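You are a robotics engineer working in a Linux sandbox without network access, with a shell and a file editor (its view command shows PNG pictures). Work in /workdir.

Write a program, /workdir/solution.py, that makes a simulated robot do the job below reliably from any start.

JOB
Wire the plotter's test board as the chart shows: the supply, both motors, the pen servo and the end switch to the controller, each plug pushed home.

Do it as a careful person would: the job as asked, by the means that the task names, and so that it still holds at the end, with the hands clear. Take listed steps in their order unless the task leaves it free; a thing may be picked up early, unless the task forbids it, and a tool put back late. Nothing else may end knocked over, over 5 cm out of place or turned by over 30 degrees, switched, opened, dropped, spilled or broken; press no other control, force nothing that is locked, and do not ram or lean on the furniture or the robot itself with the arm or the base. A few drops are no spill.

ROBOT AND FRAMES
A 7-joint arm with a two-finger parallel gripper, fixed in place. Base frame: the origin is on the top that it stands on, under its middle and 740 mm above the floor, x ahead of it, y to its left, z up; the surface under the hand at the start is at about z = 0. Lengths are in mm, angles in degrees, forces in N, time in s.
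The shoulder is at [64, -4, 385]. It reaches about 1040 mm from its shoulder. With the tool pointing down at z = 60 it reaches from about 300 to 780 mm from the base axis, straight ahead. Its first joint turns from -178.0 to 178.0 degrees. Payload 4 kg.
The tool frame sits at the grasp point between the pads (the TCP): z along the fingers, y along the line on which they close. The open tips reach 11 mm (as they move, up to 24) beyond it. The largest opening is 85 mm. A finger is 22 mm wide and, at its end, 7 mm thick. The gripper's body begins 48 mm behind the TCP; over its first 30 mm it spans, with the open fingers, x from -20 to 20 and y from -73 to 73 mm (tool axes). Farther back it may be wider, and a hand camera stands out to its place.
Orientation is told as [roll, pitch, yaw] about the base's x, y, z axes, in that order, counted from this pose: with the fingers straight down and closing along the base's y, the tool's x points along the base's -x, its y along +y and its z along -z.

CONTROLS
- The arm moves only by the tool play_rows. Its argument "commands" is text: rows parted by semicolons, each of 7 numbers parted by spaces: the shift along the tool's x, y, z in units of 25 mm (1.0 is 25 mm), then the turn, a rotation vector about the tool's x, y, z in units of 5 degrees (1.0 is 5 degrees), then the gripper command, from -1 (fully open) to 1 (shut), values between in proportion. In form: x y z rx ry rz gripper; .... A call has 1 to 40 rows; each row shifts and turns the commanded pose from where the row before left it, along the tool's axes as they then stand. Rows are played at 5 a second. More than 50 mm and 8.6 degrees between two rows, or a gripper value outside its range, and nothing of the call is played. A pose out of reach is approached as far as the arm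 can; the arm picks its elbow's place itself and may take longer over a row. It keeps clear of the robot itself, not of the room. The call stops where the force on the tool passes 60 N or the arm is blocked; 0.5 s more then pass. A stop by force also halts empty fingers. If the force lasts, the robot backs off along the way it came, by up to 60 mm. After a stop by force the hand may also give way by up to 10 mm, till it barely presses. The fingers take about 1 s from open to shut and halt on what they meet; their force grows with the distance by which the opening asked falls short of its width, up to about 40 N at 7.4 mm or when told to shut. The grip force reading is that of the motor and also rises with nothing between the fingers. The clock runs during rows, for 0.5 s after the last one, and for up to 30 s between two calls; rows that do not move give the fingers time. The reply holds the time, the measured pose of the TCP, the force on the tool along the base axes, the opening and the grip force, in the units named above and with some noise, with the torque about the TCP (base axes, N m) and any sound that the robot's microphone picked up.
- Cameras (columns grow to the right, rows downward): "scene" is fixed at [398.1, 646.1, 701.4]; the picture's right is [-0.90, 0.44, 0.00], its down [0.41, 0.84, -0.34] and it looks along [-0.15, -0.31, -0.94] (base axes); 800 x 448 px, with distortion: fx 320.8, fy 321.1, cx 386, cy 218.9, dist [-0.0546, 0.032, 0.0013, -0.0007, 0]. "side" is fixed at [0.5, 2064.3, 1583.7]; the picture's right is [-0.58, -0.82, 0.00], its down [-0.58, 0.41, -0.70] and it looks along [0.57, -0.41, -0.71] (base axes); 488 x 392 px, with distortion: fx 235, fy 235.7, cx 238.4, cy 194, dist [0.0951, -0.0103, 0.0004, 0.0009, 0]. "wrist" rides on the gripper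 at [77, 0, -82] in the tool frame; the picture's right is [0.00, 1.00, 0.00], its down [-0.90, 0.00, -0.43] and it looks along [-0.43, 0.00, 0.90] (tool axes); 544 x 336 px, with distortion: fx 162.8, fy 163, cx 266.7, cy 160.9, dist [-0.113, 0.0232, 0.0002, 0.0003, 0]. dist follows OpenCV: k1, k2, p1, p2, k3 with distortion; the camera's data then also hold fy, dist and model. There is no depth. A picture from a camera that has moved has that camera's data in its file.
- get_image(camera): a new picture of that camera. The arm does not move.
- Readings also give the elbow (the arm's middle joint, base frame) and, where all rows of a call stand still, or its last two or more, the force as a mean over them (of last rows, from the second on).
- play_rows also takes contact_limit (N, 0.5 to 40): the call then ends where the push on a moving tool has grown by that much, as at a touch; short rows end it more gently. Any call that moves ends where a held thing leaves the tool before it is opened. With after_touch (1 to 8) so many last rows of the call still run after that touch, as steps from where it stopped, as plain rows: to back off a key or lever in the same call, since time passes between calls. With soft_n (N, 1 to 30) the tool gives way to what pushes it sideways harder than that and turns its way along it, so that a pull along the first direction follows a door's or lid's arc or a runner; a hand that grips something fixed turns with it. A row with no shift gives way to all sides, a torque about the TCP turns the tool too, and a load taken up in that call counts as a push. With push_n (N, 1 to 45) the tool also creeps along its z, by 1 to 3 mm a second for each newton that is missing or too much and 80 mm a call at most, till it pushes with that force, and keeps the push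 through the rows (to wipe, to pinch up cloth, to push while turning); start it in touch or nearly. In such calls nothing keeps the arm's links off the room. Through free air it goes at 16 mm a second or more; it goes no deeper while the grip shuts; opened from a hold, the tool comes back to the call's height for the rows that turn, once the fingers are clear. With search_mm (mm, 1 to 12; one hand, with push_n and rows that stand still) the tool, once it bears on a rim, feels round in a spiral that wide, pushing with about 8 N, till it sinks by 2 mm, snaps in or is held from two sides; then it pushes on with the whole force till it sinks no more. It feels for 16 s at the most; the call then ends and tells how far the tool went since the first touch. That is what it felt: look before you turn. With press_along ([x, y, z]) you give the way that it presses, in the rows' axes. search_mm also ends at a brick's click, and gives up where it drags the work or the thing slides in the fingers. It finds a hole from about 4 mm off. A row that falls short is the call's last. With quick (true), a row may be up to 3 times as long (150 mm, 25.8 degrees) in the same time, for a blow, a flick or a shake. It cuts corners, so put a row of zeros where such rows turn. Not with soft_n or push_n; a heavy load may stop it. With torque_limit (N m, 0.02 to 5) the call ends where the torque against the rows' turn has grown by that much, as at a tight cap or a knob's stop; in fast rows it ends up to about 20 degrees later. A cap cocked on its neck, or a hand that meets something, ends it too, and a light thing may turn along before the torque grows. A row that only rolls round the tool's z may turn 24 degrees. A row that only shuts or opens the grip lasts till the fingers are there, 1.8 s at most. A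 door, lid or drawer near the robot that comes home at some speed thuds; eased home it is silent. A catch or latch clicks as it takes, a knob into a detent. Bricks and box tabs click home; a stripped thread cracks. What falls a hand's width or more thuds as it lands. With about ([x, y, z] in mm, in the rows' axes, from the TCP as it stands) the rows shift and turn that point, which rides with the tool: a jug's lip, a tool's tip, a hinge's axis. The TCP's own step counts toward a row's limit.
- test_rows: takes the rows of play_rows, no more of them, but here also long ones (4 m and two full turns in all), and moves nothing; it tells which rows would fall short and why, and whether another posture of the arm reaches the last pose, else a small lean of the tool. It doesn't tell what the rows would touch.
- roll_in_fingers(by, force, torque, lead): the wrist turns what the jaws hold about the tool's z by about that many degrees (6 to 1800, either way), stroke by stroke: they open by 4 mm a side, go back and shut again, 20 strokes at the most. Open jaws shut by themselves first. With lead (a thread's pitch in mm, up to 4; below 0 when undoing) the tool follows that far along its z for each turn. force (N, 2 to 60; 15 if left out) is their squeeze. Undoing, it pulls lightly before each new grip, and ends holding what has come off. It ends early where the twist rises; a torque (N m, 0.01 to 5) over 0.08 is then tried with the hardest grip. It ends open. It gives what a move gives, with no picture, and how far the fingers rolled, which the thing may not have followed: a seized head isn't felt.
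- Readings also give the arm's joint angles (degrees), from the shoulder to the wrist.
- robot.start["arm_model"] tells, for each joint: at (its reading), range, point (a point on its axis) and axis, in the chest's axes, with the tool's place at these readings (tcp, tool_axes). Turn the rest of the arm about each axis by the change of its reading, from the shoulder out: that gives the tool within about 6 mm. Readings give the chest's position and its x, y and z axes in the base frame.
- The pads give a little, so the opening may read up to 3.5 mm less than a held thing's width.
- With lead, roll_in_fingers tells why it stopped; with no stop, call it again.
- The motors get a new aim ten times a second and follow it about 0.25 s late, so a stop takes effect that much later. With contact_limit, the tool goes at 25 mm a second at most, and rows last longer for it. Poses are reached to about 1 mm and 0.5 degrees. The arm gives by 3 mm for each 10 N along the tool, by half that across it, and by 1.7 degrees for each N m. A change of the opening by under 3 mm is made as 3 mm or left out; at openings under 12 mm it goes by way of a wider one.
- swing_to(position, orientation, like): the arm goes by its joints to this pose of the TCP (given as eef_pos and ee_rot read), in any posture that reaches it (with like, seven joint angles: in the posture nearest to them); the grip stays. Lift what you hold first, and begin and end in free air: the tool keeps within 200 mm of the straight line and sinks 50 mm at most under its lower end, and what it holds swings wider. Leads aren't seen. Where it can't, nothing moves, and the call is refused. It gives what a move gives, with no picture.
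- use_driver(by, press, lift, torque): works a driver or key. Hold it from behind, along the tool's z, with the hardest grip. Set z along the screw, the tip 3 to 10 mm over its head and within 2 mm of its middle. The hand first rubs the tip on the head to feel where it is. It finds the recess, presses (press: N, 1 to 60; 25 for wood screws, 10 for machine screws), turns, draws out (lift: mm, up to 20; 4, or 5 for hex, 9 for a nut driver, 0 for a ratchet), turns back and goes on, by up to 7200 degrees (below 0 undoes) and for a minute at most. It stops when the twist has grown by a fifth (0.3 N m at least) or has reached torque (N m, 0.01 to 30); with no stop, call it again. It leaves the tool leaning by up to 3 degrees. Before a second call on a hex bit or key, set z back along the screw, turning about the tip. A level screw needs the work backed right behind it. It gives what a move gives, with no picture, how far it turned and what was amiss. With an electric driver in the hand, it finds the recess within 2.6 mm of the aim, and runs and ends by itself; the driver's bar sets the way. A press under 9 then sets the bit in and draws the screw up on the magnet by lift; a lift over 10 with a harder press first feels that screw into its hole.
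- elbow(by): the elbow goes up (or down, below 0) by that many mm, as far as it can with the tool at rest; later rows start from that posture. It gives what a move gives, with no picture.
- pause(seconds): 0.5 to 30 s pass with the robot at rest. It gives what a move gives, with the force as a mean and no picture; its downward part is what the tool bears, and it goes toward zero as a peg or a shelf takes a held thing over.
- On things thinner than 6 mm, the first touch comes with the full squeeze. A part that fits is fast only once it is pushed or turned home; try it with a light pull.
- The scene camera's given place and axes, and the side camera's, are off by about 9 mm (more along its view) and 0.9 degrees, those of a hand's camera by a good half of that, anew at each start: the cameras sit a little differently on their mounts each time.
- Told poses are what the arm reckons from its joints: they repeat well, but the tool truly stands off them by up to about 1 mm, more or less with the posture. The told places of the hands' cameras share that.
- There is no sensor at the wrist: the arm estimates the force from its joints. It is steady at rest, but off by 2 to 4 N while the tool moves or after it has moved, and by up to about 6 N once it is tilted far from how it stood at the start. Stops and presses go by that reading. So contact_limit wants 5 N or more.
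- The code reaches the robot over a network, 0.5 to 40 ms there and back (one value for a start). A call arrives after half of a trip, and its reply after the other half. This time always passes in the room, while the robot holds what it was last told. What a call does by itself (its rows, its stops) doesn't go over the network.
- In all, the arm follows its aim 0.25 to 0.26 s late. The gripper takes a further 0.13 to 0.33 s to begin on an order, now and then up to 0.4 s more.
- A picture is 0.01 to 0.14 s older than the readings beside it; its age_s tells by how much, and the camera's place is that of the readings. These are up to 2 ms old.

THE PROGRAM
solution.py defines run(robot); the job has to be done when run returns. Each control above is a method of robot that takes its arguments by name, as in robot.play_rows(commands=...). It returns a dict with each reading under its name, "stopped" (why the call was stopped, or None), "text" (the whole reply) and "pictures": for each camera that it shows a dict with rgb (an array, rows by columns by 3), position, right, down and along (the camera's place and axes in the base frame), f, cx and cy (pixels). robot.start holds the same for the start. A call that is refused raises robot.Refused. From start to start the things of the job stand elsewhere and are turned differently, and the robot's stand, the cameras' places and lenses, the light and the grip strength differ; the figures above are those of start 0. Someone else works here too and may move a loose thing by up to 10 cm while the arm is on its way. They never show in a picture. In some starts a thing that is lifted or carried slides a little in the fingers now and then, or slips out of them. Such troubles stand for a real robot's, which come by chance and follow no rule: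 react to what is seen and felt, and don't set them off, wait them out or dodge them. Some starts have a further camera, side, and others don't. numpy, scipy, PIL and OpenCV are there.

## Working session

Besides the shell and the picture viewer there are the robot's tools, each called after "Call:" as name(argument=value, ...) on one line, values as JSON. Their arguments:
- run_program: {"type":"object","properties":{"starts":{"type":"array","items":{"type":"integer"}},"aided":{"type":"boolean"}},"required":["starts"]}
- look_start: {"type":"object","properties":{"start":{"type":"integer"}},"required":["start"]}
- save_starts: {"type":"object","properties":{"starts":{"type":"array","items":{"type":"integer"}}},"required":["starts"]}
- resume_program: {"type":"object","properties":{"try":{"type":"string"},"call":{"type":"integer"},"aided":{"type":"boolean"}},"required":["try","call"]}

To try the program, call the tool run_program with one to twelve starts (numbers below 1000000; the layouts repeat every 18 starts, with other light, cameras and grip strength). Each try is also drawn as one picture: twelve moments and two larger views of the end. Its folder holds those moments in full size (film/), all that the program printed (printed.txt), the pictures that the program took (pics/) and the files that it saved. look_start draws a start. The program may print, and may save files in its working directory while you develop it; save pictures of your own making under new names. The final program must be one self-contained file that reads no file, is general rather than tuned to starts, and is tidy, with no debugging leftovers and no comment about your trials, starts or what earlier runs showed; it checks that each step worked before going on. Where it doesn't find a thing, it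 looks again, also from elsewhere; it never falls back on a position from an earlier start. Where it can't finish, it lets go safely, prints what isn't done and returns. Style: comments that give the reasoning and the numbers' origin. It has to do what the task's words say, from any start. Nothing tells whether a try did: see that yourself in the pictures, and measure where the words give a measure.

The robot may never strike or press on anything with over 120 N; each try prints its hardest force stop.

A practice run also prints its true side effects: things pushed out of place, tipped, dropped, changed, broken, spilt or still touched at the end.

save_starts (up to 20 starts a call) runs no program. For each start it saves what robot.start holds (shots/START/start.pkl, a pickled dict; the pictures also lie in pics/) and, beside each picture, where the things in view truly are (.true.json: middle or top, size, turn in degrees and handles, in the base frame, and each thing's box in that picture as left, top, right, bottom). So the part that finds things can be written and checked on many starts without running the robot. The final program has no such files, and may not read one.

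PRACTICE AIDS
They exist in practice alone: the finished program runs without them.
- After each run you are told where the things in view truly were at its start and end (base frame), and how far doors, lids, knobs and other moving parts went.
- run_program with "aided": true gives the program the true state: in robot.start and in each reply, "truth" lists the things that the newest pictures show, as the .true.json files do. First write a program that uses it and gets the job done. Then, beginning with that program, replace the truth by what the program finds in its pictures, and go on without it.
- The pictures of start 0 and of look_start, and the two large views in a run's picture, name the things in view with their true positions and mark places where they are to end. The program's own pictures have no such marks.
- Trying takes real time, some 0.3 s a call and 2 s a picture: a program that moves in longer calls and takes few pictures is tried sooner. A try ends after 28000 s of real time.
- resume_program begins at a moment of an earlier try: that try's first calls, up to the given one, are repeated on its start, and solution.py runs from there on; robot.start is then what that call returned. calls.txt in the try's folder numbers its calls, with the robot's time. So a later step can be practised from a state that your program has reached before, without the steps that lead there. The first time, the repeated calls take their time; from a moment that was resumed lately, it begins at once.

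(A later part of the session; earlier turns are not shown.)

```bash
cd /workdir && cat src/a_core.py src/b_board.py
```

```text
import itertools
from collections import namedtuple

import cv2
import numpy as np
from scipy.ndimage import find_objects, label, maximum_filter
from scipy.optimize import least_squares
from scipy.spatial.transform import Rotation

X, Y, UP = np.eye(3)

# Board frame: origin on the bench under the controller's middle socket, x into the sockets,
# y along the board toward the supply, z up. Sizes were triangulated with the hand camera.
SOCKET_Z = 42.3
Socket = namedtuple("Socket", "y width height is_round")   # of the dark opening
SOCKETS = {
    "supply": Socket(270.0, 7.5, 7.5, True),
    "motor A": Socket(165.0, 14.0, 7.5, False),
    "controller POWER": Socket(80.0, 7.5, 7.5, True),
    "controller A": Socket(40.0, 14.0, 7.5, False),
    "controller B": Socket(0.0, 14.0, 7.5, False),
    "controller PEN": Socket(-40.0, 12.0, 8.0, False),
    "controller STOP": Socket(-80.0, 9.5, 9.0, False),
    "motor B": Socket(-155.0, 14.0, 7.5, False),
    "pen servo": Socket(-225.0, 12.0, 8.0, False),
    "end switch": Socket(-295.0, 9.5, 9.0, False),
}
# What the chart shows; of each lead's two sockets, the one with the lower y comes first.
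WIRING = {
    "green": ("end switch", "controller STOP"),
    "orange": ("pen servo", "controller PEN"),
    "blue": ("motor B", "controller B"),
    "red": ("controller A", "motor A"),
    "black": ("controller POWER", "supply"),
}
LID_CENTRE = np.array([35.0, 0.0, 61.0])   # the controller's red lid
LID_SIZE = (200.0, 62.0)

CAMERA_PLACE = np.array([77.2, 0.0, -82.0])   # the hand camera in the tool frame, as told
CAMERA_TILT = 25.5
SHOULDER = np.array([60.0, 0.0, 385.0])       # from the arm's model, like the next two
WRIST_TO_TCP = 309.5
REACH = (258.0, 726.0)   # shoulder to wrist: 243 at the elbow's limit, 735 stretched, less a margin


# ---------------------------------------------------------------- geometry, camera and arm

def turn(axis, degrees):
    return Rotation.from_euler(axis, degrees, degrees=True).as_matrix()


def tool_axes(attitude):
    """The tool's axes for (yaw, pitch, roll); at zero the fingers point down and the camera is at -x."""
    return turn("ZYX", attitude) @ np.diag([-1.0, 1.0, -1.0])


def heading(yaw):
    return np.array([np.cos(np.radians(yaw)), np.sin(np.radians(yaw)), 0.0])


def bearing(v):
    return float(np.degrees(np.arctan2(v[1], v[0])))


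def wrap(degrees):
    return (degrees + 180.0) % 360.0 - 180.0


def norm(v):
    return float(np.linalg.norm(v))


def at_height(p, z):
    return np.array([p[0], p[1], z], float)


def plane_grid(origin, a_axis, a_values, b_axis, b_values):
    """Points of a plane: rows follow the a axis, columns the b axis."""
    return origin + a_values[:, None, None] * a_axis + b_values[None, :, None] * b_axis


class Frame:
    """An upright frame on the bench: an origin and a yaw."""

    def __init__(self, origin=(0, 0, 0), yaw=0.0):
        self.origin, self.yaw = np.array(origin, float), float(yaw)
        self.axes = turn("z", yaw)

    def to_base(self, p):
        return np.asarray(p, float) @ self.axes.T + self.origin

    def from_base(self, p):
        return (np.asarray(p, float) - self.origin) @ self.axes


class Picture:
    """A picture with its camera in some frame. `mount` corrects the told place (mm) and axes (mrad)."""

    def __init__(self, data, mount=np.zeros(6), frame=Frame()):
        self.rgb = np.asarray(data["rgb"])
        self.f = np.array([data["f"], data.get("fy", data["f"])], float)
        self.c = np.array([data["cx"], data["cy"]], float)
        self.dist = np.zeros(5)
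        if data.get("dist") is not None:
            self.dist[:len(data["dist"])] = data["dist"]
        u, _, v = np.linalg.svd(np.array([data["right"], data["down"], data["along"]], float).T)
        self.told_axes, self.told_place = frame.axes.T @ u @ v, frame.from_base(data["position"])
        self.set_mount(mount)

    def set_mount(self, mount):
        self.place = self.told_place + self.told_axes @ mount[:3]
        self.axes = self.told_axes @ Rotation.from_rotvec(mount[3:] / 1000).as_matrix()

    def tool(self):
        """The TCP and the tool's axes when the hand camera took this picture."""
        axes = self.told_axes @ turn("z", -90) @ turn("y", CAMERA_TILT)
        return self.told_place - axes @ CAMERA_PLACE, axes

    def project(self, points):
        """The pixels of points; far outside the picture for what the lens can't see."""
        q = (np.asarray(points, float) - self.place) @ self.axes
        depth = np.maximum(q[..., 2], 1e-3)
        x, y = q[..., 0] / depth, q[..., 1] / depth
        r2 = np.minimum(x * x + y * y, 25.0)
        k1, k2, p1, p2, k3 = self.dist
        k = 1 + r2 * (k1 + r2 * (k2 + r2 * k3))
        uv = np.stack([x * k + 2 * p1 * x * y + p2 * (r2 + 2 * x * x),
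                       y * k + 2 * p2 * x * y + p1 * (r2 + 2 * y * y)], -1) * self.f + self.c
        return np.where(((q[..., 2] > 5) & (r2 < 5.0))[..., None], uv, -1e4)

    def sees(self, points, border=2):
        uv = self.project(points)
        return ((uv >= border) & (uv <= np.array(self.rgb.shape[1::-1]) - 1 - border)).all(-1)

    def sample(self, points, image=None, how=cv2.INTER_LINEAR):
        """What the picture, or an image made from it, shows at a 2-D array of points."""
        uv = self.project(points).astype(np.float32)
        return cv2.remap(self.rgb if image is None else image, uv[..., 0], uv[..., 1], how)


class Blocked(Exception):
    """A move that was meant to be free was cut short: by an obstacle, or because the plug fell from the hand."""


class Arm:
    """Absolute moves on top of the relative rows, in a frame of one's choice.

    Yaws aren't wrapped: a move turns through their difference, which keeps the last joint in its range."""

    def __init__(self, robot):
        self.robot = robot
        self.state = robot.start
        self.opening = self.width
        self.mount = np.zeros(6)
        self.heard = set()
        self.enter(Frame())

    def enter(self, frame):
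        self.frame, self.shoulder = frame, frame.from_base(SHOULDER)
        self.aim_attitude = np.zeros(3)
        self.resync()

    @property
    def p(self):
        return self.frame.from_base(self.state["eef_pos"])

    @property
    def attitude(self):
        roll, pitch, yaw = self.state["ee_rot"]
        return np.array([self.aim_attitude[0] + wrap(yaw - self.frame.yaw - self.aim_attitude[0]), pitch, roll])

    @property
    def force(self):
        return np.array(self.state.get("mean force", self.state["force"]), float) @ self.frame.axes

    @property
    def width(self):
        return float(self.state["gripper_width"])

    @property
    def holding(self):
        return self.opening == 0 and self.width > 9   # a plug is 13 mm at its thinnest, a cable 4

    def resync(self):
        """Count later moves from the measured pose: right after a stop, and at rest in free air."""
        self.aim, self.aim_attitude = self.p, self.attitude

    def note(self, reply):
        self.state = reply
        self.heard |= {sound for sound in ("snap", "pop") if sound in str(reply.get("heard"))}
        return reply

    def wrist(self, p, attitude):
        """The wrist as seen from the shoulder."""
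        return p - WRIST_TO_TCP * tool_axes(attitude)[:, 2] - self.shoulder

    def margin(self, p, attitude):
        """How many mm the wrist stays inside the shell that the arm can reach."""
        d = np.linalg.norm(self.wrist(p, attitude), axis=-1)
        return np.minimum(d - REACH[0], REACH[1] - d)

    def into_reach(self, p, attitude, margin=8.0):
        """The nearest place at the same height that leaves that margin."""
        w = self.wrist(np.array(p, float), attitude)
        low, high = (np.sqrt(max(d * d - w[2] ** 2, 1.0)) for d in (REACH[0] + margin, REACH[1] - margin))
        return p + at_height(w * (np.clip(norm(w[:2]), low, high) / norm(w[:2]) - 1), 0)

    def last_joint(self, p, attitude):
        """About where the last joint stands, if it is mid-range with the tool at yaw 0."""
        return wrap(180 - bearing(self.wrist(p, attitude))) + attitude[0]

    def play(self, rows, **options):
        grip = float(np.clip(1 - self.opening / 42.5, -1, 1))
        text = "; ".join(" ".join(f"{v:.5f}" for v in (*row, grip)) for row in rows)
        reply = self.note(self.robot.play_rows(commands=text, **options))
        if reply["stopped"] and not options:
            self.resync()
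            raise Blocked(reply["stopped"])
        return not reply["stopped"] and "out of reach" not in reply["text"]

    def move(self, p=None, attitude=None, opening=None, step=35.0, rest=2, **options):
        """Go in rows of at most `step` mm, straight as far as the reach allows, then rest for some rows.

        True unless the move was stopped."""
        p = self.aim if p is None else np.array(p, float)
        attitude = self.aim_attitude if attitude is None else np.array(attitude, float)
        self.opening = self.opening if opening is None else opening
        margin = min(0.0, self.margin(self.aim, self.aim_attitude), self.margin(p, attitude)) - 1.0
        n = int(max(1, np.ceil(norm(p - self.aim) / step), np.ceil(abs(attitude - self.aim_attitude).sum() / 8)))
        here, axes, rows = self.aim, tool_axes(self.aim_attitude), []
        for share in np.arange(1, n + 1) / n:
            between = self.aim_attitude + (attitude - self.aim_attitude) * share
            there = self.into_reach(self.aim + (p - self.aim) * share, between, margin)
            swing = Rotation.from_matrix(axes.T @ tool_axes(between)).as_rotvec()
            parts = int(norm(there - here) // 48) + 1   # a row may be 50 mm long
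            for _ in range(parts):
                rows.append([*((there - here) @ axes / parts / 25), *(np.degrees(swing) / parts / 5)])
                axes = axes @ Rotation.from_rotvec(swing / parts).as_matrix()
            here = there
        rows += [[0.0] * 6] * rest
        self.aim, self.aim_attitude = p, (self.aim_attitude + attitude) / 2
        if all(self.play(rows[i:i + 40], **options) for i in range(0, len(rows), 40)):
            self.aim_attitude = attitude
            return True
        self.resync()
        return False

    def pause(self, seconds):
        self.note(self.robot.pause(seconds=seconds))

    def rise_to(self, z, opening=None):
        if self.aim[2] < z - 1:
            self.move(self.into_reach(at_height(self.aim, z), self.aim_attitude, -6), opening=opening, rest=0)

    def settle_at(self, p, attitude):
        """A move in free air, repeated while the servo's error is over 0.3 mm or 0.4 degrees."""
        for _ in range(3):
            self.move(p, attitude)
            self.resync()
            if norm(self.p - p) < 0.3 and abs(self.attitude - attitude).max() < 0.4:
                break

    def swing(self, p, yaw):
        """In the base frame, to a pose with the tool down, the elbow up and the last joint mid-range."""
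        azimuth = bearing(p - SHOULDER)
        like = [azimuth, 35.0, 0.0, 85.0, 0.0, 60.0, wrap(180 + yaw - azimuth)]
        try:
            self.note(self.robot.swing_to(position=[float(v) for v in p],
                                          orientation=[0.0, 0.0, wrap(yaw)], like=like))
            self.pause(0.5)
        except self.robot.Refused:
            by = like[6] - self.state["joint angles"][6] + azimuth - bearing(self.p - SHOULDER)
            self.move(p, [yaw + 360 * round((self.attitude[0] + by - yaw) / 360), 0, 0])
        self.aim_attitude = np.array([yaw, 0.0, 0.0])
        self.resync()

    def look(self):
        return Picture(self.robot.get_image(camera="wrist")["pictures"]["wrist"], self.mount, self.frame)

    def look_from(self, p, attitude, opening=None):
        """A picture from a pose in free air, or from as near to it as the arm gets."""
        self.move(self.into_reach(p, attitude), attitude, opening, rest=3)
        self.resync()
        return self.look()


# ---------------------------------------------------------------- finding the board

def find_lid(picture):
    """The controller's red lid as (centre, bearing of its long side, misfit), or None."""
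    step = 3.0
    xs, ys = np.arange(-300, 1000, step), np.arange(-1000, 1000, step)
    grid = plane_grid(LID_CENTRE[2] * UP, X, xs, Y, ys)
    r, g, b = cv2.GaussianBlur(picture.sample(grid).astype(np.float32), (0, 0), 0.7).transpose(2, 0, 1)
    # Red, unlike wood or orange, has about as little green as blue.
    red = ((r > 1.55 * g) & (r > 50) & (g - b < 0.3 * (r - g))).astype(np.uint8)
    red = cv2.morphologyEx(red, cv2.MORPH_CLOSE, np.ones((3, 3), np.uint8))
    best = None
    for contour in cv2.findContours(red, cv2.RETR_EXTERNAL, cv2.CHAIN_APPROX_NONE)[0]:
        if cv2.contourArea(contour) * step ** 2 < 0.35 * LID_SIZE[0] * LID_SIZE[1]:
            continue
        filled = cv2.drawContours(np.zeros_like(red), [contour], 0, 1, -1)
        cells = np.argwhere(cv2.morphologyEx(filled, cv2.MORPH_OPEN, np.ones((5, 5), np.uint8)))
        if len(cells) < 20:
            continue
        centre, size, angle = cv2.minAreaRect((cells * step + [xs[0], ys[0]]).astype(np.float32))
        misfit = abs(max(size) / LID_SIZE[0] - 1) + abs(min(size) / LID_SIZE[1] - 1)
        if norm(centre - SHOULDER[:2]) < 900 and misfit < 0.7 and (best is None or misfit < best[2]):
            best = (np.append(centre, 0.0), angle + (90 if size[1] > size[0] else 0), misfit)
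    return best


def board_from_lid(lid, toward):
    """The board frame whose y axis (to the supply) points most nearly along `toward`."""
    centre, angle, _ = lid
    yaw = angle - 90 if heading(angle) @ toward > 0 else angle + 90
    return Frame(centre - LID_CENTRE[0] * heading(yaw), wrap(yaw))


def socket_place(board, name):
    return board.to_base([0.0, SOCKETS[name].y, SOCKET_Z])


def peak(score):
    """Row and column of a score's maximum to a fraction of a cell; None if it lies on the rim."""
    i, j = np.unravel_index(score.argmax(), score.shape)
    if not (0 < i < score.shape[0] - 1 and 0 < j < score.shape[1] - 1):
        return None
    offsets = [(a - c) / (2 * min(a - 2 * score[i, j] + c, -1e-9))
               for a, c in ((score[i - 1, j], score[i + 1, j]), (score[i, j - 1], score[i, j + 1]))]
    return i + offsets[0], j + offsets[1]


def match_on_face(picture, board, centre, pattern, step, radius):
    """Where a pattern (rows up, columns along y) lies on the sockets' face near `centre`, and how well."""
    pad = int(radius / step)
    zs, ys = ((np.arange(n + 2 * pad) - (n + 2 * pad - 1) / 2) * step for n in pattern.shape)
    grey = picture.rgb.astype(np.float32).mean(2)
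    face = picture.sample(plane_grid(centre, UP, zs, board.axes[:, 1], ys), grey, cv2.INTER_CUBIC)
    score = cv2.matchTemplate(face, pattern.astype(np.float32), cv2.TM_CCOEFF_NORMED)
    at = peak(score)
    if at is None:
        return centre, 0.0
    return centre + ((at[0] - pad) * UP + (at[1] - pad) * board.axes[:, 1]) * step, float(score.max())


def opening_mask(name, z, y):
    _, width, height, is_round = SOCKETS[name]
    return np.hypot(y, z) < width / 2 if is_round else (abs(y) < width / 2) & (abs(z) < height / 2)


def find_opening(picture, board, name, radius, rim=4.0):
    """A socket's dark opening on its pale plate, as a point of the face; None if it isn't seen."""
    centre = socket_place(board, name)
    if not picture.sees(centre, 12):
        return None
    step = 0.25
    z, y = np.meshgrid(*(np.arange(-s / 2 - rim, s / 2 + rim + 0.01, step) for s in SOCKETS[name][2:0:-1]),
                       indexing="ij")
    pattern = cv2.GaussianBlur(1 - opening_mask(name, z, y).astype(np.float32), (0, 0), 0.8 / step)
    point, score = match_on_face(picture, board, centre, pattern, step, radius)
    return point if score > 0.8 else None


def find_controller_face(picture, board):
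    """The controller's row of five plates over five labels, as (shift of the face, score)."""
    z, y = np.meshgrid(np.arange(-28.0, 16.5), np.arange(-102.0, 102.5), indexing="ij")
    pattern = np.zeros(z.shape, np.float32)
    for name, (at, *_) in SOCKETS.items():
        if name.startswith("controller"):
            pattern[(abs(y - at) < 11.5) & (abs(z) < 11) & ~opening_mask(name, z, y - at)] = 1
            pattern[(abs(y - at) < 17) & (z > -27) & (z < -14)] = 0.7
    centre = board.to_base([0.0, 0.0, SOCKET_Z + z.mean()])
    point, score = match_on_face(picture, board, centre, cv2.GaussianBlur(pattern, (0, 0), 1.2), 1.0, 28)
    return point - centre, score


def fit_board(pictures, board, mount):
    """Board frame and hand-camera mount that best explain the openings in all pictures.

    Returns them with the number of openings that fit and their rms error in pixels."""
    x = np.r_[board.origin, board.yaw, mount]
    for radius in (5.0, 2.5):
        seen = []
        for picture in pictures:
            picture.set_mount(x[4:])
            shift, score = find_controller_face(picture, board) if radius > 3 else (0.0, 0.0)
            near = Frame(board.origin + (shift if score > 0.5 else 0.0), board.yaw)
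            found = {name: find_opening(picture, near, name, radius) for name in SOCKETS}
            names = [name for name in SOCKETS if found[name] is not None]
            if names:
                seen.append((picture, names, picture.project([found[name] for name in names])))
        if not seen:
            return board, mount, 0, np.inf

        def errors(x):
            frame, out = Frame(x[:3], x[3]), []
            for picture, names, uv in seen:
                picture.set_mount(x[4:])
                out.append((picture.project([socket_place(frame, name) for name in names]) - uv).ravel())
            # Weak priors, weighed against 0.25 px: the mount is off by some 5 mm and 10 mrad, the bench by 1 mm.
            return np.r_[np.concatenate(out), x[4:7] * 0.05, x[7:] * 0.025, x[2] * 0.25]

        x = least_squares(errors, x, loss="soft_l1", f_scale=0.4).x
        board = Frame(x[:3], x[3])
    miss = np.hypot(*errors(x)[:-7].reshape(-1, 2).T)
    good = miss[miss < 1.0]
    return board, x[4:], len(good), float(np.sqrt(np.mean(good ** 2))) if len(good) else np.inf


def locate_board(arm):
    """Find the board and calibrate the hand camera on its sockets; None if it isn't found."""
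    high = 370.0   # the chart is 265 mm tall, and a swing may sink by 50 mm
    lids = [find_lid(Picture(data)) for name, data in arm.robot.start["pictures"].items() if name != "side"]
    lids = sorted((lid for lid in lids if lid), key=lambda lid: lid[2])
    arm.rise_to(high, opening=85.0)
    for azimuth in (None, 0.0, -50.0, 50.0, -100.0, 100.0):
        if azimuth is not None:
            arm.swing(at_height(SHOULDER + 450 * heading(azimuth), high), azimuth - 120)
            lids = [lid for lid in [find_lid(arm.look())] if lid]
        if not lids:
            continue
        # The lid doesn't tell front from back; the side with the sockets shows on looking.
        outward = lids[0][0] - SHOULDER
        for toward in (outward, -outward):
            board = board_from_lid(lids[0], toward)
            yaw = board.yaw
            arm.swing(arm.into_reach(board.to_base([-130, 0, high]), [yaw, 0, 0]), yaw)
            picture = arm.look_from(board.to_base([-130, 0, 290]), [yaw, 0, 0])
            lid = find_lid(picture)
            if lid is not None:
                board = board_from_lid(lid, board.axes[:, 1])
                yaw += wrap(board.yaw - yaw)
            if lid is not None and find_controller_face(picture, board)[1] > 0.45:
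                # Turns about two axes make all six of the mount's errors show.
                pictures = [arm.look_from(board.to_base(p), [yaw + by, pitch, 0]) for p, by, pitch in (
                    ([-95, 0, 130], 0, -20), ([-60, -60, 95], 40, 0), ([-55, 0, 85], 0, 0),
                    ([-60, 60, 95], -40, 0), ([-75, 60, 85], 0, -25))]
                for some in (pictures[:1], pictures):
                    board, mount, count, rms = fit_board(some, board, np.zeros(6))
                if count >= 14 and rms < 0.5:
                    arm.mount = mount
                    return board
            arm.rise_to(high)
    return None
```

```bash
cd /workdir && cat src/c_plugs.py
```

```text
# ---------------------------------------------------------------- seeing leads and plugs

# Once the bench has been made grey: hue, its tolerance, and the saturation of a pixel
# that is half plug and half bench. Black is told by its darkness.
HUES = {"red": (2, 13.5, 0.29), "orange": (29, 13.5, 0.33), "green": (140, 35, 0.22), "blue": (223, 35, 0.28)}
BODY = np.array([26.0, 16.0, 13.0])   # a plug's body: length, width, height
NOSE = {colour: 9.0 if colour == "black" else 8.0 for colour in WIRING}
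TIP = 24.0       # how far the nearly shut finger tips reach beyond the TCP
EDGE = -280.0    # x of the bench's front edge


def box(x, y, z):
    return np.array(list(itertools.product(x, y, z)), float)


def rod(x0, r0, x1, r1):
    angles = np.radians(np.arange(0, 360, 45))
    return np.array([[x, r * np.cos(a), r * np.sin(a)] for x, r in ((x0, r0), (x1, r1)) for a in angles])


# Convex parts of a plug about the body's middle, nose toward +x: the body (less 0.3 mm
# for its rounded edges), the strain relief and the first stretch of cable.
PLUG_PARTS = (box(*((-s, s) for s in BODY / 2 - 0.3)), rod(-13, 3.6, -22, 2.5), rod(-22, 2.0, -30, 2.0))


def hand_parts(opening):
    """Convex parts of the gripper in the tool frame, a little oversize."""
    parts = [box((-40, 40), (-45, 45), (-110, -46))]
    tip = TIP - 13 * (opening / 85) ** 3
    if 9 < opening < 20:   # with a plug in it
        parts.append(box((-26, 26), (-9, 9), (tip - 14, tip + 2)))
    for side in (-1, 1):
        inner = side * opening / 2
        parts.append(box((-11.5, 11.5), (inner, inner + side * 8), (tip - 38, tip + 0.5)))
        parts.append(np.r_[box((-14, 14), (inner + side * 6, inner + side * 13), (tip - 12,)),
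                           box((-14, 14), (inner + side * 2, inner + side * 22), (tip - 38,))])
        parts.append(np.r_[box((-20, 20), (inner, inner + side * 27), (tip - 37,)),
                           box((-20, 20), (side * 5, side * 55 + inner / 2), (-60,))])
    return parts


def draw_hull(mask, picture, points):
    """Mark the outline of a convex solid; its points are joined by pieces, as the lens bends lines."""
    i, j = np.triu_indices(len(points), 1)
    share = np.linspace(0, 1, 7)[:, None, None]
    uv = picture.project(points[i] * share + points[j] * (1 - share)).reshape(-1, 2)
    uv = uv[uv[:, 0] > -5e3]
    if len(uv) > 2:
        cv2.fillConvexPoly(mask, cv2.convexHull(np.round(uv * 8).astype(np.int32)), 1, shift=3)


class Plug:
    """A plug's pose: its body's middle, the way its nose points, and how far that dips."""

    def __init__(self, colour, centre, yaw, pitch=0.0):
        self.colour, self.centre, self.yaw, self.pitch = colour, np.array(centre, float), wrap(yaw), pitch
        self.axes = turn("ZY", [yaw, pitch])
        # In the picture where it was found: how well its colour filled it, and how clear its edge and its cable were.
        self.score = self.edge = self.tail = 0.0

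    @property
    def merit(self):
        return 0.4 * self.score + 0.5 * self.edge + 0.25 * self.tail

    def point(self, p):
        return np.asarray(p, float) @ self.axes.T + self.centre


class View:
    """A hand-camera picture in the board frame, sorted into colours: per lead, each pixel's share from 0 to 1."""

    def __init__(self, picture, opening):
        self.picture = picture
        tcp, axes = picture.tool()
        hand, board = np.zeros((2, *picture.rgb.shape[:2]), np.uint8)
        for part in hand_parts(opening):
            draw_hull(hand, picture, part @ axes.T + tcp)
        for y in range(-340, 330, 67):
            draw_hull(board, picture, box((-6, 400), (y, y + 67), (0, 14)))
            draw_hull(board, picture, box((0, 400), (y, y + 67), (14, 90)))
        self.hand = cv2.dilate(hand, np.ones((3, 3), np.uint8))
        self.hidden = self.hand | cv2.dilate(board, np.ones((3, 3), np.uint8))

        bench = plane_grid(0, X, np.arange(-220.0, -10, 4), Y, np.arange(-400.0, 400, 4))
        samples = picture.sample(bench)[self.shows(bench)]
        samples = samples if len(samples) > 50 else picture.rgb[self.hand == 0]
        grey = np.maximum(np.median(samples, axis=0), 1).astype(np.float32)
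        balanced = cv2.GaussianBlur(picture.rgb.astype(np.float32), (0, 0), 0.5) / grey
        hue, saturation, value = cv2.cvtColor(balanced, cv2.COLOR_RGB2HSV).transpose(2, 0, 1)
        # The bench and its shadows stay under a saturation of 0.1; in the dark, saturation is only grain.
        lit = np.clip((saturation * value - 0.05) / 0.07, 0, 1)
        self.share = {colour: lit * np.clip((saturation - 0.09) / (half - 0.09) / 2, 0, 1) * (abs(wrap(hue - at)) < wide)
                      for colour, (at, wide, half) in HUES.items()}
        # Black plugs are 0.2 to 0.6 times as bright as the bench around them (they are glossy), shadows over 0.7.
        light = balanced.mean(2)
        around = cv2.morphologyEx(np.minimum(light, 1.15), cv2.MORPH_CLOSE, np.ones((41, 41), np.uint8))
        dark = 1 - light / np.maximum(around, 0.5)
        plain = np.clip(1 - 2 * lit * np.clip((saturation - 0.1) / 0.42, 0, 1), 0, 1)
        # For finding edges, darkness is kept as it is: a shadow fades out, a plug ends at once.
        self.tone = {**self.share, "black": 1.6 * dark * plain}
        self.share["black"] = np.clip((dark - 0.24) / 0.22, 0, 1) * plain

    def shows(self, points):
        """Which of these points are in the picture, with neither hand nor board there."""
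        return self.picture.sees(points, 4) & (self.picture.sample(points, self.hidden) == 0)

    def evidence(self, colour, masked=True):
        """+0.5 where the colour shows, -0.5 on bare bench, about 0 where something else may cover it."""
        others = np.clip(sum(self.share[c] for c in HUES if c != colour), 0, 1)
        if colour != "black":
            others = np.maximum(others, np.clip(2 * self.share["black"] - 1, 0, 1))
        if not masked:
            return (self.share[colour] - 0.5).astype(np.float32)
        return ((self.share[colour] - 0.5 + 0.4 * others) * (self.hidden == 0)).astype(np.float32)


def outline_distance(uv, u, v):
    """Signed distance (px, below 0 inside) of pixels to the convex outline of some picture points."""
    hull = cv2.convexHull(uv.astype(np.float32))[:, 0].astype(float)
    if len(hull) < 3:
        return np.full(np.broadcast(u, v).shape, 1e3)
    edge = np.roll(hull, -1, 0) - hull
    n = np.c_[edge[:, 1], -edge[:, 0]] / np.hypot(*edge.T)[:, None]
    return (u[..., None] * n[:, 0] + v[..., None] * n[:, 1] - (hull * n).sum(1)).max(-1)


def silhouette(picture, plug):
    """A window round a plug and its pixels' distances to the outline; None unless all of it is in the picture."""
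    uvs = [picture.project(plug.point(part)) for part in PLUG_PARTS]
    every, size = np.concatenate(uvs), np.array(picture.rgb.shape[1::-1])
    if every.min() < 0 or (every.max(0) > size - 1).any():
        return None
    low = np.maximum(np.floor(every.min(0)).astype(int) - 4, 0)
    high = np.minimum(np.ceil(every.max(0)).astype(int) + 5, size)
    u, v = np.arange(low[0], high[0], dtype=float)[None, :], np.arange(low[1], high[1], dtype=float)[:, None]
    return np.s_[low[1]:high[1], low[0]:high[0]], np.min([outline_distance(uv, u, v) for uv in uvs], axis=0)


def agreement(view, evidence, plug):
    """How well a plug's silhouette covers its colour and follows its edges; also sets the plug's score."""
    shown = silhouette(view.picture, plug)
    if shown is None:
        return -1e3
    window, distance = shown
    inside = np.clip(0.5 - distance / 2, 0, 1)
    plug.score = float(2 * (evidence[window] * inside).sum() / (inside.sum() + 1))
    band = np.exp(-(distance / 2) ** 2) * distance
    inner, outer = np.maximum(-band, 0), np.maximum(band, 0)
    tone = view.tone[plug.colour][window]
    plug.edge = float((tone * inner).sum() / (inner.sum() + 1) - (tone * outer).sum() / (outer.sum() + 1))
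    return plug.score + 1.5 * plug.edge


def climb(function, start, steps, rounds):
    """Pattern search for a maximum, halving the steps each round."""
    x, steps = np.array(start, float), np.array(steps, float)
    best = function(x)
    for _ in range(rounds):
        for _ in range(10):
            before = best
            for i, sign in itertools.product(range(len(x)), (1, -1)):
                trial = x.copy()
                trial[i] += sign * steps[i]
                value = function(trial)
                if value > best:
                    x, best = trial, value
            if best == before:
                break
        steps /= 2
    return x, best


def cable_behind(picture, evidence, plug):
    """How clearly (0 to 1) a thin line leaves a lying plug's tail, on the best of a fan of 32 mm arcs."""
    along, bend = np.meshgrid(np.arange(0.0, 33, 2), np.linspace(-0.025, 0.025, 15))
    middle, left, right = (picture.sample(plug.point(np.stack([-20 - along, bend * along ** 2 + aside, -0.1 * along], -1)),
                                          evidence) for aside in (0, -5.5, 5.5))
    return float((middle - np.maximum(np.maximum(left, right), 0) * 0.7).mean(1).max()) + 0.5


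def plug_pattern(yaw, step):
    """A lying plug from above as weights: its body, its tail, and the bare bench beside that."""
    cells = np.arange(-33.0, 33.1, step)
    x, y, _ = (plane_grid(0, X, cells, Y, cells) @ turn("z", yaw)).transpose(2, 0, 1)
    tail = (x < -14) & (x > -32)
    pattern = ((abs(x) < 13) & (abs(y) < 8)) + tail * (2.0 * (abs(y) < 2.3) - 0.8 * (abs(abs(y) - 8) < 3))
    return (pattern / abs(pattern).sum()).astype(np.float32)


def fit_lying(view, evidence, near):
    """The plug lying flat on the bench, close to a guess, that fits the picture best."""
    def plug_at(x):
        return Plug(near.colour, [x[0], x[1], BODY[2] / 2], x[2])

    plug = plug_at(climb(lambda x: agreement(view, evidence, plug_at(x)),
                         [*near.centre[:2], near.yaw], [1.4, 1.4, 6], 3)[0])
    agreement(view, evidence, plug)
    plug.tail = cable_behind(view.picture, evidence, plug)
    return plug


def overlap(plug, other):
    """The share of a plug's body that lies within another's."""
    cells = plug.point(plane_grid(0, X, np.arange(-12.0, 13, 2), Y, np.arange(-7.0, 8, 2)))
    return float((abs((cells - other.centre) @ other.axes) < BODY / 2).all(-1).mean())


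def find_plugs(view, colour, low, high):
    """The plugs of a colour that lie on the bench between two corners (x, y), best first."""
    picture, evidence, step = view.picture, view.evidence(colour), 1.5
    grid = plane_grid(BODY[2] / 2 * UP, X, np.arange(low[0] - 36, high[0] + 36, step),
                      Y, np.arange(low[1] - 36, high[1] + 36, step))
    flat = picture.sample(grid, evidence)
    allowed = view.shows(grid) & (grid[..., :2] > low).all(-1) & (grid[..., :2] < high).all(-1)
    # A body fills a 13 mm square and a cable doesn't; a wide patch of the colour is no plug.
    allowed &= (cv2.blur(flat, (9, 9)) > 0.08) & (cv2.blur(flat, (41, 41)) < 0.05)
    yaws, fits = np.arange(0.0, 360, 15), []
    patches = label(allowed)[0]
    for number, (rows, columns) in list(enumerate(find_objects(patches), 1))[:12]:
        window = np.s_[rows.start - 22:rows.stop + 22, columns.start - 22:columns.stop + 22]
        match = np.array([cv2.filter2D(flat[window], -1, plug_pattern(yaw, step)) for yaw in yaws])
        match *= patches[window] == number
        peaks = np.argwhere((match > max(0.1, 0.6 * match.max())) & (match == maximum_filter(match, (3, 7, 7), mode="wrap")))
        for k, i, j in sorted(peaks, key=lambda at: -match[tuple(at)])[:8]:
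            fits.append(fit_lying(view, evidence, Plug(colour, grid[window][i, j], yaws[k])))
    # The body looks alike from both ends, and two that touch form one patch; the cables tell.
    plugs = []
    for plug in sorted(fits, key=lambda plug: -plug.merit):
        if plug.score > 0.3 and plug.merit > 0.5 and all(overlap(plug, other) < 0.25 for other in plugs):
            plugs.append(plug)
    return plugs


def fit_raised(view, expected):
    """A plug in the fingers or in a socket, allowing for a shift along and across it."""
    evidence = view.evidence(expected.colour, masked=False)

    def plug_at(x):
        return Plug(expected.colour, expected.point([x[0], x[1], 0]), expected.yaw, expected.pitch)

    def fit(x):   # the light penalty holds the fit still where a dark plug has a dark background
        return agreement(view, evidence, plug_at(x)) - 0.0004 * (x[0] ** 2 + x[1] ** 2)

    plug = plug_at(climb(fit, [0, 0], [1.6, 0.8], 4)[0])
    agreement(view, evidence, plug)
    return plug
```

```bash
cd /workdir && cat src/d_hands.py
```

```text
# ---------------------------------------------------------------- handling one plug

CARRY_Z = 105.0   # TCP height at which a held plug clears the wired ones (49 mm) and their cables

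# How the tool stands to a lying plug: its yaw less the plug's, its pitch and its roll.
Grip = namedtuple("Grip", "twist pitch roll")
# A plug in the hand: the grip, and the plug's middle from the TCP in the tool frame.
Hold = namedtuple("Hold", "colour grip offset")

# Boxes (low corner, high corner) round the board's base, its parts and the motors' tops.
BOARD_BOXES = [((-5, -335, -50), (92, 320, 14)), ((0, -315, 0), (92, 310, 62)), ((14, -185, 0), (92, 195, 88))]
CAMERA_BOX = box((40, 100), (-45, 45), (-115, -65))   # the hand camera's housing, oversize


def grip_pose(plug, grip, opening=26.0):
    """TCP and attitude for a grip on a lying plug, with the fingers' lowest corner 1 mm over the bench."""
    attitude = np.array([plug.yaw + grip.twist, grip.pitch, grip.roll], float)
    along = tool_axes(attitude)[:, 2]
    pitch, roll = np.radians([grip.pitch, grip.roll])
    # 2 mm behind the middle, the fingers end 4 mm short of the sockets' face once the plug is home.
    # Fingers that lean toward the face need more room, as it rises 19 mm over their tips.
    back = 2.0 + (19.0 * np.tan(pitch) if pitch > 0 and abs(grip.twist) < 90 else 0.0)
    through = at_height(plug.centre - min(back, 7.0) * heading(plug.yaw), 9.0)
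    tips_z = 1.0 + 11.0 * abs(np.sin(pitch)) + (opening / 2 + 7.0) * abs(np.sin(roll))
    return through + along * ((tips_z - 9.0) / along[2] - TIP), attitude


def is_free(arm, p, attitude, opening, wired):
    """Whether the arm can take a pose without the hand meeting the board or a wired plug."""
    if arm.margin(p, attitude) < 0 or abs(arm.last_joint(p, attitude)) > 166:
        return False
    if p[0] < -130:
        return True
    points = np.concatenate([*hand_parts(opening), CAMERA_BOX]) @ tool_axes(attitude).T + p
    boxes = BOARD_BOXES + [((-42, SOCKETS[name].y - 14, 0), (0, SOCKETS[name].y + 14, 50)) for name in wired]
    return not any(((points > low) & (points < high)).all(1).any() for low, high in boxes)


def tilts_at(arm, name):
    """The (pitch, roll) pairs at which the hand reaches a socket, most upright first.

    The plug is gripped at that pitch, so it stays level; a roll turns it, which only a round one may."""
    rolls = range(-24, 25, 3) if SOCKETS[name].is_round else [0]
    tilts = []
    for pitch, roll in itertools.product(range(-28, 17, 4), rolls):
        attitude = [0, pitch, roll]
        home = np.array([-15.0, SOCKETS[name].y, SOCKET_Z]) - 19 * tool_axes(attitude)[:, 2]
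        # From the start of the approach to the end of the push, which aims 12 mm too deep.
        if min(arm.margin(home + shift * X, attitude) for shift in (-22, 12)) >= 0:
            tilts.append((pitch, roll))
    return sorted(tilts, key=lambda tilt: abs(tilt[0]) + 1.5 * abs(tilt[1]))


# Grips for only moving a plug, plainest first. Pitched below -28 the camera would meet the
# bench; rolled by over 20, the upper finger would miss the plug.
MOVING_GRIPS = sorted(
    (Grip(*grip) for grip in itertools.product((0, -20, 20, -180, -200, -160), range(-28, 43, 7), range(-20, 21, 5))),
    key=lambda g: abs(g.pitch) + 2.5 * abs(g.roll) + 0.6 * abs((g.twist + 90) % 180 - 90) + 8 * (g.twist < -90))


def choose_grip(arm, plug, name, wired, shift=0.0):
    """The plainest grip that reaches a plug, coming from `shift` mm along it, and whether it can go
    straight on into the socket `name`. (None, False) if there is none."""
    pitches = dict.fromkeys(pitch for pitch, _ in tilts_at(arm, name)) if name else ()
    # Jaws that close 20 degrees askew turn the plug square to them.
    wiring = [Grip(twist, pitch, 0) for twist in (0, -20, 20) for pitch in pitches]
    for i, grip in enumerate(wiring + MOVING_GRIPS):
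        p, attitude = grip_pose(plug, grip)
        if all(is_free(arm, p + by * heading(plug.yaw), attitude, 30.0, wired) for by in {0.0, shift}):
            return grip, i < len(wiring)
    return None, False


def hover_over(arm, plug, grip):
    """Look at a plug from over its grip; returns the view and the plug as seen there, if it is there."""
    p, attitude = grip_pose(plug, grip)
    axes = tool_axes(attitude)
    over = p - 62 * axes[:, 2] - 20 * axes[:, 0]
    over[2] = max(over[2], 92.0)
    arm.rise_to(over[2])
    view = View(arm.look_from(over, attitude, 56.0), 56.0)
    plugs = find_plugs(view, plug.colour, plug.centre[:2] - 35, plug.centre[:2] + 35)
    return view, min(plugs, key=lambda seen: norm(seen.centre - plug.centre) - 50 * seen.merit, default=None)


def ways_in(view, plug):
    """Ways for the fingers to come at a plug, as (opening, shift along it), the clearest first.

    Where a cable lies across or beside the plug, they land before or behind it and sweep it off."""
    window, distance = silhouette(view.picture, plug)
    things = (sum(view.share.values()) > 0.55).astype(np.float32)   # shadows stay under that
    things[window] *= distance > 2
    things[view.hidden > 0] = 0.05

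    def covered(opening, shift):
        across = np.arange(8.0, opening / 2 + 9)
        cells = plane_grid((shift - 2) * X - 3 * UP, X, np.arange(-13.0, 14), Y, np.r_[-across, across])
        return float(view.picture.sample(plug.point(cells), things).sum())   # mm2

    # A head start for the plain ways. From behind, the tail's taper guides the fingers; from the front
    # they tend to push the plug away along with what lies beside it.
    ways = {(28.0, 0.0): 0, (23.0, 0.0): 5, (23.0, -16.0): 20, (23.0, -30.0): 26, (23.0, -45.0): 34,
            (23.0, 16.0): 45, (23.0, 30.0): 70}
    return sorted((way for way in ways if plug.point([way[1], 0, 0])[0] < -25 or way[1] == 0),
                  key=lambda way: ways[way] + covered(*way))


def touch_down(arm, p, attitude):
    """Come down to a pose along the fingers, gently over the last 14 mm; how far short of it a touch ended that."""
    along = tool_axes(attitude)[:, 2]
    arm.move(p - 14 * along, attitude, step=20)
    arm.resync()
    arm.move(p + 2.5 * along, attitude, step=3, rest=0, contact_limit=6)
    arm.move(arm.aim - 2.5 * along)
    arm.resync()
    return float(arm.p[2] - p[2])


def pick(arm, plug, grip, way):
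    """Grip a lying plug and lift it; returns the hold, or None if the fingers found nothing."""
    opening, shift = way
    # Rolled jaws come in narrow, which lets the upper finger reach lower.
    opening = (23.0 if abs(grip.roll) > 10 else opening) + 0.4 * abs((grip.twist + 90) % 180 - 90)
    p, attitude = grip_pose(plug, grip, opening)
    along = tool_axes(attitude)[:, 2]
    landing = p + shift * heading(plug.yaw)
    arm.move(landing - 45 * along, attitude, opening, rest=1)
    short = touch_down(arm, landing, attitude)
    # On a 4 mm cable the fingers still reach the plug's upper half; on anything taller they don't.
    if short < 7.5:
        arm.move(p + (short if short > 2.5 and not shift else 0.0) * UP, attitude, step=6, rest=1)
        arm.move(opening=0.0, rest=5)
    hold = None
    if arm.holding:
        # The jaws centre the plug, and the bench has set its height.
        offset = (at_height(plug.centre, BODY[2] / 2) - arm.p) @ tool_axes(arm.attitude)
        hold = Hold(plug.colour, grip._replace(twist=-180 * (grip.twist < -90)), offset * [1, 0, 1])
    else:
        arm.move(opening=opening, rest=3)
    arm.move(arm.aim - 25 * along, step=12, rest=0)
    arm.rise_to(CARRY_Z)
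    return hold if arm.holding else None


def let_go(arm, opening=27.0):
    """Open just clear of a plug and leave along the fingers."""
    arm.move(opening=opening, rest=4)
    arm.move(arm.aim - 35 * tool_axes(arm.aim_attitude)[:, 2], step=12, rest=0)


def holding_pose(hold, centre, yaw):
    attitude = np.array([yaw + hold.grip.twist, hold.grip.pitch, hold.grip.roll], float)
    return centre - tool_axes(attitude) @ hold.offset, attitude


def carry_over(arm, hold, spot):
    p, attitude = holding_pose(hold, spot.centre, spot.yaw)
    arm.rise_to(CARRY_Z)
    arm.move(arm.into_reach(at_height(p, CARRY_Z), attitude, 0), attitude, step=25, rest=3)


def put_down(arm, hold, spot):
    """Lay a held plug on the bench; False if it was lost on the way."""
    carry_over(arm, hold, spot)
    kept = arm.holding
    if kept:
        touch_down(arm, *holding_pose(hold, at_height(spot.centre, BODY[2] / 2), spot.yaw))
    let_go(arm, 27.0 + 0.2 * abs(hold.grip.roll))
    return kept


def push(arm, p, attitude):
    """From a pose with the nose at the face, push in steps until the plug snaps in or bears 17 N.

    Plugs snap at 12 to 15 N and slide in a weak grip from 28 N on; the arm gives 1 mm for 1.3 N.
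    Returns how far past that pose the arm was sent."""
    arm.pause(0.5)
    rest_force = arm.force
    for depth in np.arange(10.0, 29.0, 3.0):
        arm.move(p + depth * X, attitude, step=2.0)
        if "snap" in arm.heard or (rest_force - arm.force)[0] > 17 or not arm.holding:
            break
    return depth


def rock(arm, p, attitude, depth, name):
    """Rock a plug about the socket's mouth while pushing it, nose up first.

    A stiff cable can hold a lying plug's tail up by 15 degrees, and over 3 degrees askew it jams half way in."""
    mouth = np.array([0.0, SOCKETS[name].y, SOCKET_Z])
    for angle in (-3, -6, -9, -12, -15, 0, 3, 6, 9, 0):
        there, turned = mouth + turn("y", angle) @ (p - mouth) + depth * X, attitude + [0, angle, 0]
        if arm.margin(there, turned) > -6:
            arm.move(there, turned, step=2.0)
        if "snap" in arm.heard or not arm.holding:
            break


def push_home(arm, at_face, attitude, name):
    """Push a held plug into the socket before it; True if it snapped in, and then the arm is unloaded.

    The socket takes a nose within about 1 mm. Its height isn't seen from behind, so several are tried."""
    arm.heard.discard("snap")
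    deepest = -np.inf
    for lift in (0.0, -1.6, 1.6, -3.2, 3.2):
        p = at_face + lift * UP
        arm.settle_at(p - 4 * X, attitude)
        depth = push(arm, p, attitude)
        if "snap" not in arm.heard and arm.p[0] > deepest + 0.8:
            deepest = arm.p[0]
            rock(arm, p, attitude, depth, name)
        if "snap" in arm.heard:
            arm.move(arm.aim - (arm.aim - arm.p)[0] * X, step=4.0)
            return True
        arm.move(p - 4 * X, attitude, step=4.0, rest=0)
        if not arm.holding:
            break
    return False


def insert(arm, hold, name):
    """Carry a held plug to its socket and push it home; True if it snapped in. If not, it is drawn back."""
    roll = next(roll for pitch, roll in tilts_at(arm, name) if pitch == hold.grip.pitch)
    attitude = np.array([0.0, hold.grip.pitch, roll])
    ahead = BODY[0] / 2 + NOSE[hold.colour]
    before = np.array([-14 - ahead, SOCKETS[name].y, SOCKET_Z]) - tool_axes(attitude) @ hold.offset
    arm.move(arm.into_reach(at_height(before - 8 * X, CARRY_Z), attitude, 0), attitude, step=25, rest=0)
    if not arm.holding:
        return False
    arm.move(before, attitude, step=15, rest=3)
    arm.resync()

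    # Plug and opening are in one picture, so the camera's own errors drop out of their offset.
    view = View(arm.look(), arm.width)
    tcp, axes = view.picture.tool()
    expected = Plug(hold.colour, tcp + axes @ hold.offset, arm.attitude[0], arm.attitude[1] - hold.grip.pitch)
    plug = fit_raised(view, expected)
    shift = plug.centre - expected.centre
    opening = find_opening(view.picture, Frame(), name, 4.0, rim=2.5)
    # A plug that has slid back by over 4 mm would put the fingers on the face before it is home.
    if plug.score < 0.4 or not -4.5 < shift[0] < 7 or abs(arm.width - BODY[1]) > 1.2:
        return False
    aside = (SOCKETS[name].y if opening is None else opening[1]) - plug.centre[1]
    if push_home(arm, np.array([before[0] + 14 - shift[0], arm.p[1] + aside, before[2]]), attitude, name):
        return True
    arm.move(before, attitude, step=4.0)
    return False


def push_again(arm, plug, name):
    """Take a plug that sticks out of its socket and push it home."""
    pitch, roll = tilts_at(arm, name)[0]
    attitude = np.array([0.0, pitch, roll])
    along = tool_axes(attitude)[:, 2]
    p = plug.centre - 3 * X - 18 * along
    arm.rise_to(CARRY_Z)
    arm.move(arm.into_reach(at_height(p - 45 * along, CARRY_Z), attitude, 0), attitude, 27.0)
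    arm.resync()
    if arm.move(p, attitude, step=4, contact_limit=8):
        arm.move(opening=0.0, rest=5)
        arm.heard.discard("snap")
        push(arm, p - (plug.centre[0] + 21) * X, attitude)
        arm.move(arm.aim - (arm.aim - arm.p)[0] * X, step=4.0)
    let_go(arm)
```

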